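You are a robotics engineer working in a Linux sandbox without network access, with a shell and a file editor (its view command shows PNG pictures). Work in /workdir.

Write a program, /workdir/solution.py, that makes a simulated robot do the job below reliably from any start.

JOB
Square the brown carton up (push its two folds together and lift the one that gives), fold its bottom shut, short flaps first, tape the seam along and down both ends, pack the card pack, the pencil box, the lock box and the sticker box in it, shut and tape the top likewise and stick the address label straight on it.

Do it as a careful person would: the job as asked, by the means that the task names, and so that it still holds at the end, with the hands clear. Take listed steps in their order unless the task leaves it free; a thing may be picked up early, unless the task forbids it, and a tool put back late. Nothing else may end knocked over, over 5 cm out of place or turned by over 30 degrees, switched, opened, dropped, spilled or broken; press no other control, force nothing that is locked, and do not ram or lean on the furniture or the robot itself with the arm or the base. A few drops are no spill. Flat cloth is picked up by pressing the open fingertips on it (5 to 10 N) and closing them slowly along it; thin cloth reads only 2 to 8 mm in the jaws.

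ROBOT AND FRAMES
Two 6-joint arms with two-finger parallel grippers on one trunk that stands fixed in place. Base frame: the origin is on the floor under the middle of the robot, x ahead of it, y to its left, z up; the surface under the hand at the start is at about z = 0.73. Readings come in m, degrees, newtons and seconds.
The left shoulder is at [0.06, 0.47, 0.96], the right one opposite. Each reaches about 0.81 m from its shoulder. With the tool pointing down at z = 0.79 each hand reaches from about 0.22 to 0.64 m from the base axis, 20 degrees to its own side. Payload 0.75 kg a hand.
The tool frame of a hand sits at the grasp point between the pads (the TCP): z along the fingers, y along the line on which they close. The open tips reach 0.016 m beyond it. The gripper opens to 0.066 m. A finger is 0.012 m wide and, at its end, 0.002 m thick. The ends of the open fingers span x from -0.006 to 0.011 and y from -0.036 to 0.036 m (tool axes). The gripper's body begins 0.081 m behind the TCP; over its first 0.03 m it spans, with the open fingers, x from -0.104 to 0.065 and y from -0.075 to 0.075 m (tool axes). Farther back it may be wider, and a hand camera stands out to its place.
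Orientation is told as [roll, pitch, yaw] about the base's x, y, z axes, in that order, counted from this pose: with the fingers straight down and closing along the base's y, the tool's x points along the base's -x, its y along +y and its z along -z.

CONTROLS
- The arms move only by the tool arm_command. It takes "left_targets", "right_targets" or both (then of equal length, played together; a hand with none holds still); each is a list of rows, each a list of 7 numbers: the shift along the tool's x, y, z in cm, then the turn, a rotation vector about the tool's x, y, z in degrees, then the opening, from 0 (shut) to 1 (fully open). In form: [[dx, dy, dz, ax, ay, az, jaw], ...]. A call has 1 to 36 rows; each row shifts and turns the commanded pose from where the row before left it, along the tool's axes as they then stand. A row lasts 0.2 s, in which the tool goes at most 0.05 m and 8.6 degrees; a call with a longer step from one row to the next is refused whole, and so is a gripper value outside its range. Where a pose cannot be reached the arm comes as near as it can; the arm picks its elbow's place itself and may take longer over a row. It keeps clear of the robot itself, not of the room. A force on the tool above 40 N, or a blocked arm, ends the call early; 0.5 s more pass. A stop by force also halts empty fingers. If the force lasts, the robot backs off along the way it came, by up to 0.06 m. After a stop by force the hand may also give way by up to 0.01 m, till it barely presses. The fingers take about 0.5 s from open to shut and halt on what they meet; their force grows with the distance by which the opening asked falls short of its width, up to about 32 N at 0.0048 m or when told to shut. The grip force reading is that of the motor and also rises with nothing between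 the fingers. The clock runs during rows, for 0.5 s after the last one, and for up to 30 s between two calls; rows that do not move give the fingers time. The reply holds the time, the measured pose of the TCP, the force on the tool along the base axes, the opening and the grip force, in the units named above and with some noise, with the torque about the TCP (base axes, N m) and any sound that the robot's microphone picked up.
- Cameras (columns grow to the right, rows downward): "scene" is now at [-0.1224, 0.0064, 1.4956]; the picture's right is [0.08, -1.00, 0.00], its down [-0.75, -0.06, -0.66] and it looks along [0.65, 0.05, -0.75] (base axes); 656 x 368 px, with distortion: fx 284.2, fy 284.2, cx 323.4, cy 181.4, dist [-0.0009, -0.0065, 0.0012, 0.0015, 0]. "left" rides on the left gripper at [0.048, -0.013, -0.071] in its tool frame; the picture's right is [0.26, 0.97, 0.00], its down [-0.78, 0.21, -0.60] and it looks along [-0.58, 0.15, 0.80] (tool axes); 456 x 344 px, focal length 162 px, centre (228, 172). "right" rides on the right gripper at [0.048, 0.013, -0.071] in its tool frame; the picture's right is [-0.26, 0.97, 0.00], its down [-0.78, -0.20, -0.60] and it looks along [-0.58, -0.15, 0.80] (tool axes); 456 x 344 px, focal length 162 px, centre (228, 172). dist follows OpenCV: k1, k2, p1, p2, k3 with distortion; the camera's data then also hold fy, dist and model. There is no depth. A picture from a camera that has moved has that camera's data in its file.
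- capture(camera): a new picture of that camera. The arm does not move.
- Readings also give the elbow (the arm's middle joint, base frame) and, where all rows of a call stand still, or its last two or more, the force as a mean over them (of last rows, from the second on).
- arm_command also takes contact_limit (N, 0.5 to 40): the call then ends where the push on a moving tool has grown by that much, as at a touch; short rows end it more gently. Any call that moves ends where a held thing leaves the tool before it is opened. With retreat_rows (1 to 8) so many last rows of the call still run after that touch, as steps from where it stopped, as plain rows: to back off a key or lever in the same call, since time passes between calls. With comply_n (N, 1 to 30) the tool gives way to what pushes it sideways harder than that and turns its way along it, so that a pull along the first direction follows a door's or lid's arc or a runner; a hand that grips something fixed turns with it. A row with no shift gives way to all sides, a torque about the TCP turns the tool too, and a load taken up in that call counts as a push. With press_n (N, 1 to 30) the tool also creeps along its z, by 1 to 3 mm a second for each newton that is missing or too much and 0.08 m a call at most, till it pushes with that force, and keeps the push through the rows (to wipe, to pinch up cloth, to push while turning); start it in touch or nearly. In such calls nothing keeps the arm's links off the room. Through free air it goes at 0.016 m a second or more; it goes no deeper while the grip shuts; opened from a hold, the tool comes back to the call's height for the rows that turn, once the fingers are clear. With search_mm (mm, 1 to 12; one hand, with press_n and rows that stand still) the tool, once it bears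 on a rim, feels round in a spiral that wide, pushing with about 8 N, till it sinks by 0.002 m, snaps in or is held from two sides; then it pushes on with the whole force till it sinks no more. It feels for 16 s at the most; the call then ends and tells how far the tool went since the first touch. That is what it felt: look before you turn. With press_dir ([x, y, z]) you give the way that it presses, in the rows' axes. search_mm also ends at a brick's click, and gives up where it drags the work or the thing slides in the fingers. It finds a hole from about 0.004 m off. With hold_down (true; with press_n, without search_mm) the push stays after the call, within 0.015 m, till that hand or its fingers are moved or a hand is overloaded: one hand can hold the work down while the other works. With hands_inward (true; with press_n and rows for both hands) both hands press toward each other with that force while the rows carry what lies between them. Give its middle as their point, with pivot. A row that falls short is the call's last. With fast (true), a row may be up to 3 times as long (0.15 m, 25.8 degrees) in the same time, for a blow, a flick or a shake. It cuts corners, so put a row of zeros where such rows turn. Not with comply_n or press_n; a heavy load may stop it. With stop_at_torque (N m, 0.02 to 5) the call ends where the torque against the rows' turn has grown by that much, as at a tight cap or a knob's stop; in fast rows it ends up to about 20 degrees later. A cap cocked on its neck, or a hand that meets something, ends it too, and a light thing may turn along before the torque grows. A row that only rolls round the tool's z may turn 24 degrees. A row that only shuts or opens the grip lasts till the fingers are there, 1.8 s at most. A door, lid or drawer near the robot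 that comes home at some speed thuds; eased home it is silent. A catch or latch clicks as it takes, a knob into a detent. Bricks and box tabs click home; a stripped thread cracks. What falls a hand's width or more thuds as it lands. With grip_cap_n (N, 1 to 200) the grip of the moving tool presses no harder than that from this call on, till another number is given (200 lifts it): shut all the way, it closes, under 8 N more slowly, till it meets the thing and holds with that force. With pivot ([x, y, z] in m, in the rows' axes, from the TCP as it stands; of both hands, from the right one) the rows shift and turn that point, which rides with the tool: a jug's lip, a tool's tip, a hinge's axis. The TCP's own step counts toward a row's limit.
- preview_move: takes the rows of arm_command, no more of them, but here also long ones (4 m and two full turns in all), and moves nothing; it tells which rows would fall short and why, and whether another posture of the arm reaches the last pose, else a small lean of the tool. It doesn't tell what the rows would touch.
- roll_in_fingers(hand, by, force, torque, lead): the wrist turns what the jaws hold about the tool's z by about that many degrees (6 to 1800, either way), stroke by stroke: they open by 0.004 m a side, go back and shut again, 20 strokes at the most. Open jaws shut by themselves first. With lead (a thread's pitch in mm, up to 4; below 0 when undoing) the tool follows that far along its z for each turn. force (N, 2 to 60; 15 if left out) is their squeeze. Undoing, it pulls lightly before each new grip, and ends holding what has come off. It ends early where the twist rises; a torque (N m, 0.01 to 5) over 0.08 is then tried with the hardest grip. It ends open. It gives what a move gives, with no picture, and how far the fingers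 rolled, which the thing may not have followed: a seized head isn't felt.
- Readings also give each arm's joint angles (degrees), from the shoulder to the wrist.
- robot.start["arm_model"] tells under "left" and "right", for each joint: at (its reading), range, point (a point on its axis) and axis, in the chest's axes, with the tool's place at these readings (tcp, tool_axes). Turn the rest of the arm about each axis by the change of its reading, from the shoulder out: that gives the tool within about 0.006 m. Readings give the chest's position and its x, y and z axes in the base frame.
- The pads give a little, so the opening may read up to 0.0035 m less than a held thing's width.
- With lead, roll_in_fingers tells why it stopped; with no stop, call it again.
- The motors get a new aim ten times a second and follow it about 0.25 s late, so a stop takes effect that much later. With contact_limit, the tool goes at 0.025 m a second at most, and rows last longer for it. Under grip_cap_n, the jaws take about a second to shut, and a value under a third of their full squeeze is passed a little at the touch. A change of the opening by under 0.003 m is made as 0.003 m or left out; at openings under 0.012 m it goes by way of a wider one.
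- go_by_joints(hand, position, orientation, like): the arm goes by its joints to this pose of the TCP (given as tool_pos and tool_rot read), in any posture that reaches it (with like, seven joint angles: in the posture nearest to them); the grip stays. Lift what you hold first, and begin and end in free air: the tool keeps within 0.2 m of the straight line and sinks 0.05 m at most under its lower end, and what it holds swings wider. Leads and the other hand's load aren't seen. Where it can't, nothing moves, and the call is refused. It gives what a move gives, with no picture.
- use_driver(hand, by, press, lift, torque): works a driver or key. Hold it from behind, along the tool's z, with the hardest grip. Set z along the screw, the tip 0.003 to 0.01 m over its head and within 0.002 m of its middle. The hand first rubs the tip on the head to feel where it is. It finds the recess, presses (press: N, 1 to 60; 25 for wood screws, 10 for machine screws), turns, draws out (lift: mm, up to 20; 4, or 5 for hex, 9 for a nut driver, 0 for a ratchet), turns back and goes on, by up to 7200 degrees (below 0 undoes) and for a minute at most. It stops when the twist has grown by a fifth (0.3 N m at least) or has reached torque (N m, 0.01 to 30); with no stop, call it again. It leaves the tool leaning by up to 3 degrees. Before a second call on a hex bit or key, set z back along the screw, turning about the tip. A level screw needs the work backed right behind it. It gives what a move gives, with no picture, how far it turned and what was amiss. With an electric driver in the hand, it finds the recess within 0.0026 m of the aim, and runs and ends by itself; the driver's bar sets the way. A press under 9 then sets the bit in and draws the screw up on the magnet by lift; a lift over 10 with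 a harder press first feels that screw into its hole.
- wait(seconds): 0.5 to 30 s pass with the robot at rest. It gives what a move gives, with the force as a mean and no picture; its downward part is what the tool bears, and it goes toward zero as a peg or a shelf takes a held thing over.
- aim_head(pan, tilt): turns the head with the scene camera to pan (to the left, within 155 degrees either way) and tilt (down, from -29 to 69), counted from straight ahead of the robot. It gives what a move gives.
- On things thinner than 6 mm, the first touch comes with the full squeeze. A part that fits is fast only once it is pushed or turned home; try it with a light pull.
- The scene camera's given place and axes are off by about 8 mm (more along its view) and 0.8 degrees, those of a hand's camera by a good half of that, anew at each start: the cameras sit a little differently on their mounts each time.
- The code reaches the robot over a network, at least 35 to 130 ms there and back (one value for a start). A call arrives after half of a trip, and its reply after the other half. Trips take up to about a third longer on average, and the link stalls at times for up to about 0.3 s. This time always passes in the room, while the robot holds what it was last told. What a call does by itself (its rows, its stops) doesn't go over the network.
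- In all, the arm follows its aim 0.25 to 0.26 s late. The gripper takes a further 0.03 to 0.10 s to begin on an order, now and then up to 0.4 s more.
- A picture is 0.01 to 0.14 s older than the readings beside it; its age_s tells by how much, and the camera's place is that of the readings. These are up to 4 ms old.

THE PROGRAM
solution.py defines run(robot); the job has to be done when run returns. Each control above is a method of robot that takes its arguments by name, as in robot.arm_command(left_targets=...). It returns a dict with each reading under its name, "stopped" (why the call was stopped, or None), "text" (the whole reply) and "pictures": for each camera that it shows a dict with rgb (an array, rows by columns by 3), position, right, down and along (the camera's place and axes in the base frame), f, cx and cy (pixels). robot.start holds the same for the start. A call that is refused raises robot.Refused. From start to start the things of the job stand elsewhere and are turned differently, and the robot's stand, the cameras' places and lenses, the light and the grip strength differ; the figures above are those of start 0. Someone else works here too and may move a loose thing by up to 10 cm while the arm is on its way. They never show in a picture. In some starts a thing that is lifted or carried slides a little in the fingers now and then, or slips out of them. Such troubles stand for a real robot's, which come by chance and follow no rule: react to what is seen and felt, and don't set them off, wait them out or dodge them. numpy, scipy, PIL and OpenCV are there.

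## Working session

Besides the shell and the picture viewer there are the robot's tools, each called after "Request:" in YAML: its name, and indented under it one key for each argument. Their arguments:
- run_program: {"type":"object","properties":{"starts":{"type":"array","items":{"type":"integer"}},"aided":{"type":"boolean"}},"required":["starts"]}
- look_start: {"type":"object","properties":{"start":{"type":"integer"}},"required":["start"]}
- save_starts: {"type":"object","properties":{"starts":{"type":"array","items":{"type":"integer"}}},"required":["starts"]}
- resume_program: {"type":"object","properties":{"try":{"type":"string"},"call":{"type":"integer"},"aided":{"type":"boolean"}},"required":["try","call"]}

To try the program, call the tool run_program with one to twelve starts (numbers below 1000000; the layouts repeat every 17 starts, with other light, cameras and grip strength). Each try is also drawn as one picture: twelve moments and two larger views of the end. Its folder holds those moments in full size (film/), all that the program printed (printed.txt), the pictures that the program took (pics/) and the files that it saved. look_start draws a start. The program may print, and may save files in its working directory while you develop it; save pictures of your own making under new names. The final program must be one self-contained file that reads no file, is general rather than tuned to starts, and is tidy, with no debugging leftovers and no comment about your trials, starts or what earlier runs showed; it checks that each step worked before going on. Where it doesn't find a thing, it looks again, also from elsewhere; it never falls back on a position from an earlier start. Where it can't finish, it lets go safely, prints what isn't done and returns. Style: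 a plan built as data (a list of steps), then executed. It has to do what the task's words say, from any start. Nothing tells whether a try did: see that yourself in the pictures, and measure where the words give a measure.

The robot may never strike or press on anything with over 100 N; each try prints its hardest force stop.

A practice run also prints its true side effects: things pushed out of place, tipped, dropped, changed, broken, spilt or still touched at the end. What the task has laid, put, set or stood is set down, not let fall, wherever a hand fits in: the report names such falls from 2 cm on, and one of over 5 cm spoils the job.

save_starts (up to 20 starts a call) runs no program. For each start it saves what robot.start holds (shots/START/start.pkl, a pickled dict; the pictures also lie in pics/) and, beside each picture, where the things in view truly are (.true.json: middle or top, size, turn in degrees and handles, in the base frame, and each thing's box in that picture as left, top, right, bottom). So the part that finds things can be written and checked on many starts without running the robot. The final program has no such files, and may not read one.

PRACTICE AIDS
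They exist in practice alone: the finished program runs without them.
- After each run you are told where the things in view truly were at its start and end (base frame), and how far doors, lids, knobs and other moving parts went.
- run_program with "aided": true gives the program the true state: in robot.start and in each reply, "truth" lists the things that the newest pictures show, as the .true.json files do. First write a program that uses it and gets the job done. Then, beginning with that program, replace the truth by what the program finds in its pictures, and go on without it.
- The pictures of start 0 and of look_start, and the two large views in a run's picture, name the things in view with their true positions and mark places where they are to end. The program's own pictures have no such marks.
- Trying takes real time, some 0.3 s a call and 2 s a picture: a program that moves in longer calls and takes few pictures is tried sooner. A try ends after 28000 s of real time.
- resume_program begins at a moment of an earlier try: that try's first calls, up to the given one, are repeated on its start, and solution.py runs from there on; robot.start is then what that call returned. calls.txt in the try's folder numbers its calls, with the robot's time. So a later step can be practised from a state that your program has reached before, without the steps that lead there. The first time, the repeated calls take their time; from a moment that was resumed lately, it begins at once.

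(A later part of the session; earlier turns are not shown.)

View /workdir/v/a.png

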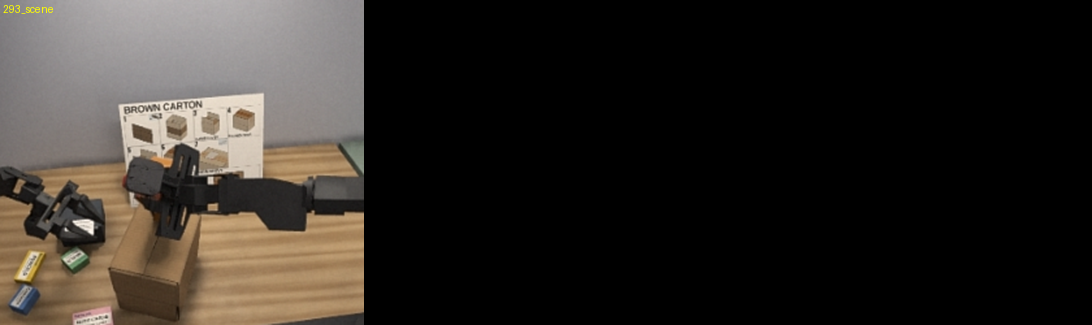

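```bash
cd /workdir && ls -la . dev && cat mk.sh rs.sh last.sh
```

```text
.:
total 88
drwxr-xr-x  9 agent agent  4096 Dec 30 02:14 .
drwxr-xr-x 22 root  root   4096 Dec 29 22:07 ..
drwxr-xr-x  2 agent agent  4096 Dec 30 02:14 __pycache__
drwxr-xr-x  2 agent agent  4096 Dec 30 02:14 dev
-rwxr-xr-x  1 agent agent   177 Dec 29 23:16 last.sh
-rwxr-xr-x  1 agent agent   117 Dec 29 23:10 mk.sh
drwxr-xr-x  2 agent agent  4096 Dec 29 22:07 pics
-rwxr-xr-x  1 agent agent   323 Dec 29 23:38 rs.sh
drwxr-xr-x 48 agent agent  4096 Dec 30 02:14 runs
drwxr-xr-x 19 agent agent  4096 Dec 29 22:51 shots
-rw-r--r--  1 agent agent  1073 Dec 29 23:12 show.py
-rw-r--r--  1 agent agent 21827 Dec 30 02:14 solution.py
drwxr-xr-x  3 agent agent  4096 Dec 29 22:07 start0
-rw-r--r--  1 agent agent   650 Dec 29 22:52 tools_m.py
drwxr-xr-x  2 agent agent  4096 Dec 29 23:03 v

dev:
total 192
drwxr-xr-x 2 agent agent  4096 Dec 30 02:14 .
drwxr-xr-x 9 agent agent  4096 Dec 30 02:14 ..
-rw-r--r-- 1 agent agent  1990 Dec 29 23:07 an_cam.py
-rw-r--r-- 1 agent agent   767 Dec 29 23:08 an_fric.py
-rw-r--r-- 1 agent agent  1238 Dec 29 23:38 an_kp.py
-rw-r--r-- 1 agent agent  1277 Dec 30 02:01 an_kp2.py
-rw-r--r-- 1 agent agent   750 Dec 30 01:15 an_tab.py
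-rw-r--r-- 1 agent agent   822 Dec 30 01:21 base.py
-rw-r--r-- 1 agent agent   743 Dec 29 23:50 dump.py
-rw-r--r-- 1 agent agent  1384 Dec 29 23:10 e1.py
-rw-r--r-- 1 agent agent  1872 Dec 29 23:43 e10.py
-rw-r--r-- 1 agent agent  2003 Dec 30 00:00 e11.py
-rw-r--r-- 1 agent agent  1970 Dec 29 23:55 e12.py
-rw-r--r-- 1 agent agent  2229 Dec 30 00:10 e13.py
-rw-r--r-- 1 agent agent  1398 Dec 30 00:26 e14.py
-rw-r--r-- 1 agent agent  1226 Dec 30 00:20 e15.py
-rw-r--r-- 1 agent agent  1926 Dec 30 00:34 e16.py
-rw-r--r-- 1 agent agent   777 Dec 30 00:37 e17.py
-rw-r--r-- 1 agent agent  1060 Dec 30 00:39 e18.py
-rw-r--r-- 1 agent agent  1153 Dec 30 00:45 e19.py
-rw-r--r-- 1 agent agent  1330 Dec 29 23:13 e2.py
-rw-r--r-- 1 agent agent  1592 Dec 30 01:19 e20.py
-rw-r--r-- 1 agent agent  1302 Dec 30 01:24 e21.py
-rw-r--r-- 1 agent agent  1622 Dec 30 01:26 e22.py
-rw-r--r-- 1 agent agent  1286 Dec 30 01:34 e23.py
-rw-r--r-- 1 agent agent  1600 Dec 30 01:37 e24.py
-rw-r--r-- 1 agent agent  2150 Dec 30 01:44 e25.py
-rw-r--r-- 1 agent agent  2274 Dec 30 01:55 e26.py
-rw-r--r-- 1 agent agent  2567 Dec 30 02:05 e27.py
-rw-r--r-- 1 agent agent   762 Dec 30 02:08 e28.py
-rw-r--r-- 1 agent agent   522 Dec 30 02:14 e29.py
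-rw-r--r-- 1 agent agent  1084 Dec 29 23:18 e3.py
-rw-r--r-- 1 agent agent  1211 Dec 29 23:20 e4.py
-rw-r--r-- 1 agent agent   665 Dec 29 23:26 e5.py
-rw-r--r-- 1 agent agent  2177 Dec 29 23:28 e6.py
-rw-r--r-- 1 agent agent  2086 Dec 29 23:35 e7.py
-rw-r--r-- 1 agent agent   202 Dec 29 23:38 e8.py
-rw-r--r-- 1 agent agent   543 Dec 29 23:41 e9.py
-rw-r--r-- 1 agent agent  1585 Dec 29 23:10 fake.py
-rw-r--r-- 1 agent agent   560 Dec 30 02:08 g.py
-rw-r--r-- 1 agent agent  2365 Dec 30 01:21 kin.py
-rw-r--r-- 1 agent agent  1887 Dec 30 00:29 layouts.py
-rw-r--r-- 1 agent agent   749 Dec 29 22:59 lib0.py
-rw-r--r-- 1 agent agent  1283 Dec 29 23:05 lib1.py
-rw-r--r-- 1 agent agent 10167 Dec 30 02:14 mot.py
-rw-r--r-- 1 agent agent  1214 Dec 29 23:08 vis0.py
#!/bin/bash
cd /workdir; cat dev/lib1.py dev/kin.py dev/mot.py "$@" > solution.py; python3 -m py_compile solution.py
#!/bin/bash
# rs.sh RUN CALL files... : build solution.py with the Bot state of that call
cd /workdir; r=$1; c=$2; shift 2; ./mk.sh "$@"
python3 - <<PY
import pickle,base64,glob
m=pickle.load(open(glob.glob('runs/$r*')[0]+'/marks.pkl','rb'))[$c]
open('solution.py','a').write('\nINIT=%r\n'%base64.b64encode(m).decode())
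PY
#!/bin/bash
d=$(ls -d /workdir/runs/* | sort -t/ -k4 -n | tail -1); cat $d/printed.txt | sed 's/ M \[[^]]*\]//; s/ tNone//; s/  */ /g; s/\[ /[/g; s/ \]/]/g' | cut -c1-${1:-200}
```

```bash
cd /workdir && cat dev/lib1.py dev/kin.py dev/mot.py dev/g.py
```

```text
import numpy as np, cv2, json, pickle, time
from scipy.spatial.transform import Rotation as Rot
R0=np.diag([-1.,1.,-1.])
def rpy(r,p,y): return Rot.from_euler('xyz',[r,p,y],degrees=True).as_matrix()@R0
def torpy(R): return Rot.from_matrix(R@R0).as_euler('xyz',degrees=True)
def pose(r,h): return np.array(r[h+'_tool_pos']), rpy(*r[h+'_tool_rot'])
def seg(p0,Ra,p1,Rb,jaw,step=0.04,ang=8.0,n=None):
    rv=Rot.from_matrix(Ra.T@Rb).as_rotvec()
    n=n or max(1,int(np.ceil(max(np.linalg.norm(p1-p0)/step,np.degrees(np.linalg.norm(rv))/ang))))
    rows=[];R=Ra
    for i in range(n):
        d=R.T@(p1-p0)/n
        rows.append([*(d*100),*(np.degrees(rv)/n),jaw]); R=R@Rot.from_rotvec(rv/n).as_matrix()
    return [[float(x) for x in r] for r in rows]
class Log:
    def __init__(s,robot):
        s.robot=robot; s.items=[('start',{},s.strip(robot.start))]; s.Refused=robot.Refused; s.start=robot.start; s.t0=time.time()
    def strip(s,r):
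        r=dict(r); r['pictures']={c:{k:v for k,v in p.items() if k!='rgb'} for c,p in r.get('pictures',{}).items()}
        return r
    def __getattr__(s,n):
        def f(**k):
            r=getattr(s.robot,n)(**k); s.items.append((n,k,s.strip(r))); return r
        return f
    def save(s):
        pickle.dump(s.items,open('log.pkl','wb'))
SIDE={'left':-1.0,'right':1.0}
UPPER,FORE,HAND,BEND=0.3059,0.3,0.1997,11.31
LIM=np.array([[-175,175],[-104,70],[2,158],[-175,175],[-105,126],[-175,175]],float)
def Rx(a): a=np.radians(a);c,s=np.cos(a),np.sin(a); return np.array([[1,0,0],[0,c,-s],[0,s,c]])
def Ry(a): a=np.radians(a);c,s=np.cos(a),np.sin(a); return np.array([[c,0,s],[0,1,0],[-s,0,c]])
def Rz(a): a=np.radians(a);c,s=np.cos(a),np.sin(a); return np.array([[c,-s,0],[s,c,0],[0,0,1]])
def shoulder(h): return np.array([0.06,-0.47*SIDE[h],0.96])
def joints(r,h): return np.delete(np.array(r[h+'_joint angles'],float),2)
def chain(h,q):
    s=SIDE[h]; W=Rz(s*q[0]); p0=shoulder(h)
    el=p0+UPPER*(W@Ry(q[1]+BEND))[:,2]; F=W@Ry(q[1]+q[2]); wr=el+FORE*F[:,2]
    G=F@Rz(s*q[3])@Ry(q[4]); R=G@Rz(s*q[5])
    axes=np.array([[0,0,s],W[:,1],W[:,1],s*F[:,2],G[:,1],s*R[:,2]])
    return wr+HAND*R[:,2],R,np.array([p0,p0,el,wr,wr,wr]),axes
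def fk(h,q): return chain(h,q)[:2]
def jac(h,q):
    p,R,pts,ax=chain(h,q)
    return np.vstack([np.cross(ax,p-pts).T,ax.T])
def wrap(a): return (np.asarray(a)+180.)%360.-180.
def ik(h,p,R,near=None):
    """returns joints (or None) and margin to limits in degrees"""
    s=SIDE[h]; w=p-HAND*R[:,2]-shoulder(h); d=np.linalg.norm(w)
    c=(d*d-UPPER**2-FORE**2)/(2*UPPER*FORE)
    if c>1: return None,-(d-UPPER-FORE)*500-5
    e=np.degrees(np.arccos(c)); q1=np.degrees(np.arctan2(w[1],w[0]))
    a=np.degrees(np.arctan2(np.hypot(w[0],w[1]),w[2])-np.arctan2(FORE*np.sin(np.radians(e)),UPPER+FORE*c))
    q2,q3=a-BEND,e+BEND
    M=(Rz(q1)@Ry(q2+q3)).T@R
    q5=np.degrees(np.arccos(np.clip(M[2,2],-1,1))); q4=np.degrees(np.arctan2(M[1,2],M[0,2])); q6=np.degrees(np.arctan2(M[2,1],-M[2,0]))
    sols=[np.array([s*q1,q2,q3,s*q4,q5,s*q6]),np.array([s*q1,q2,q3,s*wrap(q4+180),-q5,s*wrap(q6+180)])]
    if near is None: q=sols[0]
    else:
        for q in sols: q[[3,5]]=near[[3,5]]+wrap(q[[3,5]]-near[[3,5]])
        q=min(sols,key=lambda q:np.abs(q-near).sum())
    return q,min((q-LIM[:,0]).min(),(LIM[:,1]-q).min(),e-10)
HULL=np.array([[x,y,z] for x,ys,zs in((.065,(-.03,.03),(-.055,-.09)),(-.104,(-.025,.025),(-.089,-.12)),(.02,(-.075,.075),(-.081,-.111)),(-.02,(-.075,.075),(-.081,-.111)),(.035,(-.035,.035),(-.14,-.2)),(-.035,(-.035,.035),(-.14,-.2))) for y in ys for z in zs])
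def plate(M):
    P=HULL@M[:3,:3].T+M[:3,3]; return np.maximum(P[:,0]-.185,P[:,2]-.86).min()
np.set_printoptions(precision=3,suppress=True,linewidth=190)
X,Y,Z=np.eye(3)
def unit(v): v=np.asarray(v,float); return v/np.linalg.norm(v)
def rotv(R): return Rot.from_matrix(R).as_rotvec(degrees=True)
def rotm(v): return Rot.from_rotvec(v,degrees=True).as_matrix()
def T(p=(0,0,0),R=np.eye(3)):
    M=np.eye(4); M[:3,:3]=R; M[:3,3]=p; return M
def inv(M): return T(-M[:3,:3].T@M[:3,3],M[:3,:3].T)
def app(M,p): return np.asarray(p,float)@M[:3,:3].T+M[:3,3]
def aim(z,y):
    z=unit(z); x=unit(np.cross(y,z)); return np.array([x,np.cross(z,x),z]).T
def mix(A,B,f): return T(A[:3,3]+(B[:3,3]-A[:3,3])*f,A[:3,:3]@rotm(rotv(A[:3,:3].T@B[:3,:3])*f))
def dist(A,B): return np.linalg.norm(A[:3,3]-B[:3,3]),np.linalg.norm(rotv(A[:3,:3].T@B[:3,:3]))
def sh(M,d): return T(M[:3,3]+np.asarray(d,float),M[:3,:3])
class Unreachable(Exception): pass
class Bot:
    def __init__(s,robot):
        s.robot=robot; s.marks={}; s.mem={}; s.r=robot.start; s.truth={}; s.note(robot.start)
        s.cmd={h:s.at(h) for h in SIDE}; s.jaw={h:min(1,s.r[h+'_finger_gap']/0.0659) for h in SIDE}; s.verbose=True; s.n=0
    def note(s,r):
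        if 'truth' in r:
            s.fresh={t['name']:t for t in r['truth']}; s.truth.update(s.fresh)
    def call(s,name,**k):
        r=getattr(s.robot,name)(**k); s.note(r); s.n+=1
        if 't' in r: s.r=r
        s.mark()
        for l in r['text'].split('\n'):
            if ':' not in l and l!='taken' or 'sound' in l or 'micro' in l or 'heard' in l: print('   !',l)
        return r
    def mark(s): s.marks[s.n]=pickle.dumps({k:v for k,v in s.__dict__.items() if k in('cmd','jaw','truth','fresh','n','mem')})
    def at(s,h): return T(*pose(s.r,h))
    def q(s,h): return joints(s.r,h)
    def force(s,h): return np.array(s.r[h+'_ft_force'])
    def gap(s,h): return s.r[h+'_finger_gap']
    def pic(s,c): return s.call('capture',camera=c)['pictures'][c]
    def play(s,paths,jaws=None,check=True,tag='',**opt):
        """paths: hand -> list of poses, one per row"""
        n=max(len(p) for p in paths.values()); jaws=jaws or {}
        paths={h:list(p)+[p[-1]]*(n-len(p)) for h,p in paths.items()}
        if check:
            for h,p in paths.items():
                q=s.q(h)
                for i,M in enumerate(p):
                    q2,m=ik(h,M[:3,3],M[:3,:3],q)
                    if m<0: raise Unreachable(f'{h} {tag} row {i}/{n} {M[:3,3]} {q2} {m:.1f}')
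                    q=q2
        for a in range(0,n,36):
            args={};before=dict(s.cmd)
            for h,p in paths.items():
                rows=[];M=s.cmd[h]; J=jaws.get(h,s.jaw[h]); J=[J]*n if np.isscalar(J) else list(J)+[J[-1]]*(n-len(J))
                for N,j in zip(p[a:a+36],J[a:a+36]):
                    D=inv(M)@N; rows.append([float(v) for v in (*D[:3,3]*100,*rotv(D[:3,:3]),j)]); M=N
                args[h+'_targets']=rows; s.cmd[h]=M; s.jaw[h]=rows[-1][6]
            r=s.call('arm_command',**args,**opt)
            for k in r:
                if 'out of reach' in k: h=k.split()[0]; print('   SHORT',h,r[k]); s.cmd[h]=s.at(h)
            if r['stopped']:
                if 'as was asked' not in r['stopped']: print('   STOP',r['stopped'][:90])
                for h,p in paths.items():
                    if 'now the measured' in r['stopped']: s.cmd[h]=s.at(h); continue
                    c=[before[h]]+p[a:a+36]; c=[mix(A,B,f) for A,B in zip(c,c[1:]) for f in np.linspace(0,1,11)]
                    s.cmd[h]=min(c,key=lambda M:np.dot(dist(M,s.at(h)),(1,0.002)))
                if 'held thing left' in r['stopped'] and not opt.get('contact_limit'):
                    k=a+int(r['stopped'].split('row ')[1].split()[0].strip(':'))-1
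                    rest={h:s.dense(h,[p[k]])+p[k+1:] for h,p in paths.items()}
                    return s.play(rest,{h:j if np.isscalar(j) else j[-1] for h,j in jaws.items()},check,tag,**opt)
                break
        s.mark()
        if s.verbose:
            for h in paths:
                f=lambda v:','.join(f'{x:.0f}' for x in v)
                print(f"#{s.n} {s.r['t']:.0f}s {tag} {h[0]} at {f(s.at(h)[:3,3]*1000)} err {f((s.at(h)-s.cmd[h])[:3,3]*1000)} F {f(s.force(h))} gap {s.gap(h)*1000:.1f} q {f(s.q(h))}")
        return not r['stopped']
    def dense(s,h,way,step=0.04,turn=8.):
        out=[];M=s.cmd[h]
        for N in way:
            d,a=dist(M,N); n=max(1,int(np.ceil(max(d/step,a/turn)-1e-6))); out+=[mix(M,N,(i+1)/n) for i in range(n)]; M=N
        return out
    def move(s,h,*way,step=0.04,turn=8.,jaw=None,hold=0,**opt):
        p=s.dense(h,way,step,turn); return s.play({h:p+[p[-1]]*hold},None if jaw is None else {h:jaw},**opt)
    def move2(s,L,R,step=0.04,turn=8.,jaws=None,hold=0,**opt):
        out={'left':[],'right':[]}; A,B=s.cmd['left'],s.cmd['right']
        for A2,B2 in zip(L,R):
            n=max(1,int(np.ceil(max(*np.divide(dist(A,A2),(step,turn)),*np.divide(dist(B,B2),(step,turn)))-1e-6)))
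            out['left']+=[mix(A,A2,(i+1)/n) for i in range(n)]; out['right']+=[mix(B,B2,(i+1)/n) for i in range(n)]; A,B=A2,B2
        return s.play({h:p+[p[-1]]*hold for h,p in out.items()},jaws,**opt)
    def jpath(s,h,M,like=None,step=0.04,turn=8.):
        q0=ik(h,s.cmd[h][:3,3],s.cmd[h][:3,:3],s.q(h))[0]; q1,m=ik(h,M[:3,3],M[:3,:3],like)
        if m<0: raise Unreachable(f'{h} {M[:3,3]} {q1} {m:.1f}')
        if q0 is None: q0=s.q(h)
        n=1
        while True:
            P=[T(*fk(h,q0+(q1-q0)*i/n)) for i in range(n+1)]
            if all(d<=step and a<=turn for d,a in(dist(A,B) for A,B in zip([s.cmd[h]]+P[1:],P[1:]))) and np.abs(q1-q0).max()/n<=10: return P[1:]
            n+=1
    def swing(s,h,M,like=None,jaw=None,step=0.04,turn=8.,**opt):
        return s.play({h:s.jpath(h,M,like,step,turn)},None if jaw is None else {h:jaw},check=False,**opt)
    def grip(s,h,j,rows=3,**opt): return s.play({h:[s.cmd[h]]*rows},{h:j},check=False,**opt)
    def state(s,tag=''):
        o=[]
        for n,t in s.fresh.items():
            if 'now' in t:
                if 'flap' in n and abs(t['now'])<1.5 or 'back wall' in n and 'brown carton left wall' in s.fresh or 'right wall' in n and 'brown carton left wall' in s.fresh: continue
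                o.append(''.join(w[0] for w in n.split()[2:]).upper()+f"={t['now']:.0f}")
            elif n in('brown carton','brown carton inside') or ('tape' in n and (n!='red tape gun' or t.get('tilt'))): o.append(f"{n.split()[-1]}{t.get('centre',t.get('top'))} y{t.get('yaw')} t{t.get('tilt','')}")
        print('   TRUE',tag,' '.join(sorted(o)))
def look_from(h,eye,target,up=Z):
    """tool pose that puts the hand camera at eye, looking at target a little below the fingertips"""
    s=SIDE[h]; a=unit(np.subtract(target,eye)); r=unit(np.cross(up,a)); C=np.array([r,np.cross(a,r),a]).T
    Ct=np.array([unit([-.26*s,.97,0]),unit([-.78,-.2*s,-.6]),unit([-.58,-.15*s,.8])]).T; u,_,v=np.linalg.svd(Ct); Ct=u@v
    R=C@Rx(-14)@Ct.T
    return T(np.array(eye)-R@[.048,.013*s,-.071],R)
def run(robot):
    robot=Log(robot); b=Bot(robot); robot.bot=b
    if 'INIT' in globals():
        import base64; b.__dict__.update(pickle.loads(base64.b64decode(INIT)))
    try: body(b)
    except Exception:
        import traceback; traceback.print_exc(file=__import__('sys').stdout)
    finally: robot.save(); pickle.dump(b.marks,open('marks.pkl','wb')); print('real',round(time.time()-robot.t0),' '*1800)
def true_gun(b,guess):
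    from scipy.optimize import least_squares
    g=b.fresh['red tape gun']; d=np.subtract(g['handles'][0],g['centre'])
    def res(v):
        R=rotm(v)@guess
        return np.r_[(R@[-.0937,-.017,0]-d)*1000,wrap(np.degrees(np.arctan2(R[1,0],R[0,0]))-g['yaw'])*np.hypot(R[0,0],R[1,0])*2,(np.degrees(np.arccos(R[2,2]))-g['tilt'])*2,v*.01]
    r=least_squares(res,np.zeros(3)); return T(g['centre'],rotm(r.x)@guess)
def flat_frame(b):
    w=b.truth['brown carton left wall']; c=b.truth['brown carton inside']; R=Rz(c['yaw']+90)
    return T(np.array([*c['top'][:2],0.73])+R@[0.04,0,0],R)
def tip(p,R,off=(0,0,.016)): return T(np.asarray(p,float)-R@off,R)
def snap(b,*cams):
    for c in cams or ['scene']: b.pic(c)
    b.state()

def touch(b,h,d,limit=6,step=.003,tag='touch'):
    hit=not b.move(h,sh(b.cmd[h],d),step=step,contact_limit=limit,tag=tag)
    return hit
def carton(b):
    """frame at the front wall's middle: x to the top flaps, y to the left wall"""
    c=b.truth['brown carton inside']; R=Rz(c['yaw']+90); return T(np.array([*c['top'][:2],0.73])+R@[0.04,0,0],R)

def wall(b):
    for n in('left wall','right wall'):
        if 'brown carton '+n in b.fresh: return b.fresh['brown carton '+n]['now']
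    return 180-b.fresh['brown carton back wall']['now']
def tube(b):
    """front wall frame of the lying tube, from the truth"""
    c=b.fresh.get('brown carton')
    return T([*c['centre'][:2],.73],Rz(c['yaw']+90)) if c else carton(b)
def stand(b):
    """frame of a standing carton from the truth: origin on the table under its middle, y along the seam, z up"""
    f=b.truth; g=lambda n:np.array(f['brown carton '+n]['centre'])
    l,r=g('left wall'),g('right wall'); y=unit((l-r)*[1,1,0])
    return T([*(l+r)[:2]/2,.73],np.array([np.cross(y,Z),y,Z]).T)
def other(q): return np.array([*q[:3],wrap(q[3]+180),-q[4],wrap(q[5]+180)])
def solve(h,M,near=None): return ik(h,M[:3,3],M[:3,:3],near)[0]
GIVE=np.array([.6,.22,.3,.9,.35,2.5])
def loaded(b,h,M,F,at=(0,0,0)):
    """command that leaves the tool at M while the force F acts on it at the tool point `at`"""
    q=solve(h,M,b.q(h)); F=np.asarray(F,float)
    return T(*fk(h,q-GIVE*(jac(h,q).T@np.r_[F,np.cross(M[:3,:3]@at,F)])))
def look(b,h,eye,target,low=.76,**k):
    s=SIDE[h]; a=unit(np.subtract(target,eye)); r=unit(np.cross(Z,a)); C=np.array([r,np.cross(a,r),a]).T
    Ct=np.array([unit([-.26*s,.97,0]),unit([-.78,-.2*s,-.6]),unit([-.58,-.15*s,.8])]).T; u,_,v=np.linalg.svd(Ct); Ct=u@v; best=[]
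    for roll in range(0,360,15):
        for up in(-14,-25):
            R=C@Rz(roll)@Rx(up)@Ct.T; M=T(np.array(eye)-R@[.048,.013*s,-.071],R); q,m=ik(h,M[:3,3],R)
            if m>5 and plate(M)>0 and app(M,HULL)[:,2].min()>low: best.append((np.abs(q-b.q(h)).max()-min(m,30),roll,up,M))
    b.swing(h,min(best)[3],jaw=1,**k)
RC=np.array([.141,-.05,0])
def gunpose(S,s,z,t,x=0):
    R=Rz(90)@np.array([-X,Z,Y]).T@Rz(-t)
    return S@T(np.array([x,-s,z])-R@RC,R)
def gstate(b,S,*cams):
    snap(b,*cams)
    if 'red tape gun' not in b.fresh: print('   no gun'); return
    G=true_gun(b,(b.at('right')@inv(b.mem['H']))[:3,:3]); H=inv(G)@b.at('right'); K=inv(S)@G
    print('   roller',(app(K,RC)*1000).round(0),'gx',K[:3,0],'gz',K[:3,2],'H',(H[:3,3]*1000).round(0),rotv(H[:3,:3]@Rz(180)@R0).round(0),[n for n in b.fresh if 'carton' not in n and 'tape' in n and 'gun' not in n]); return H
```

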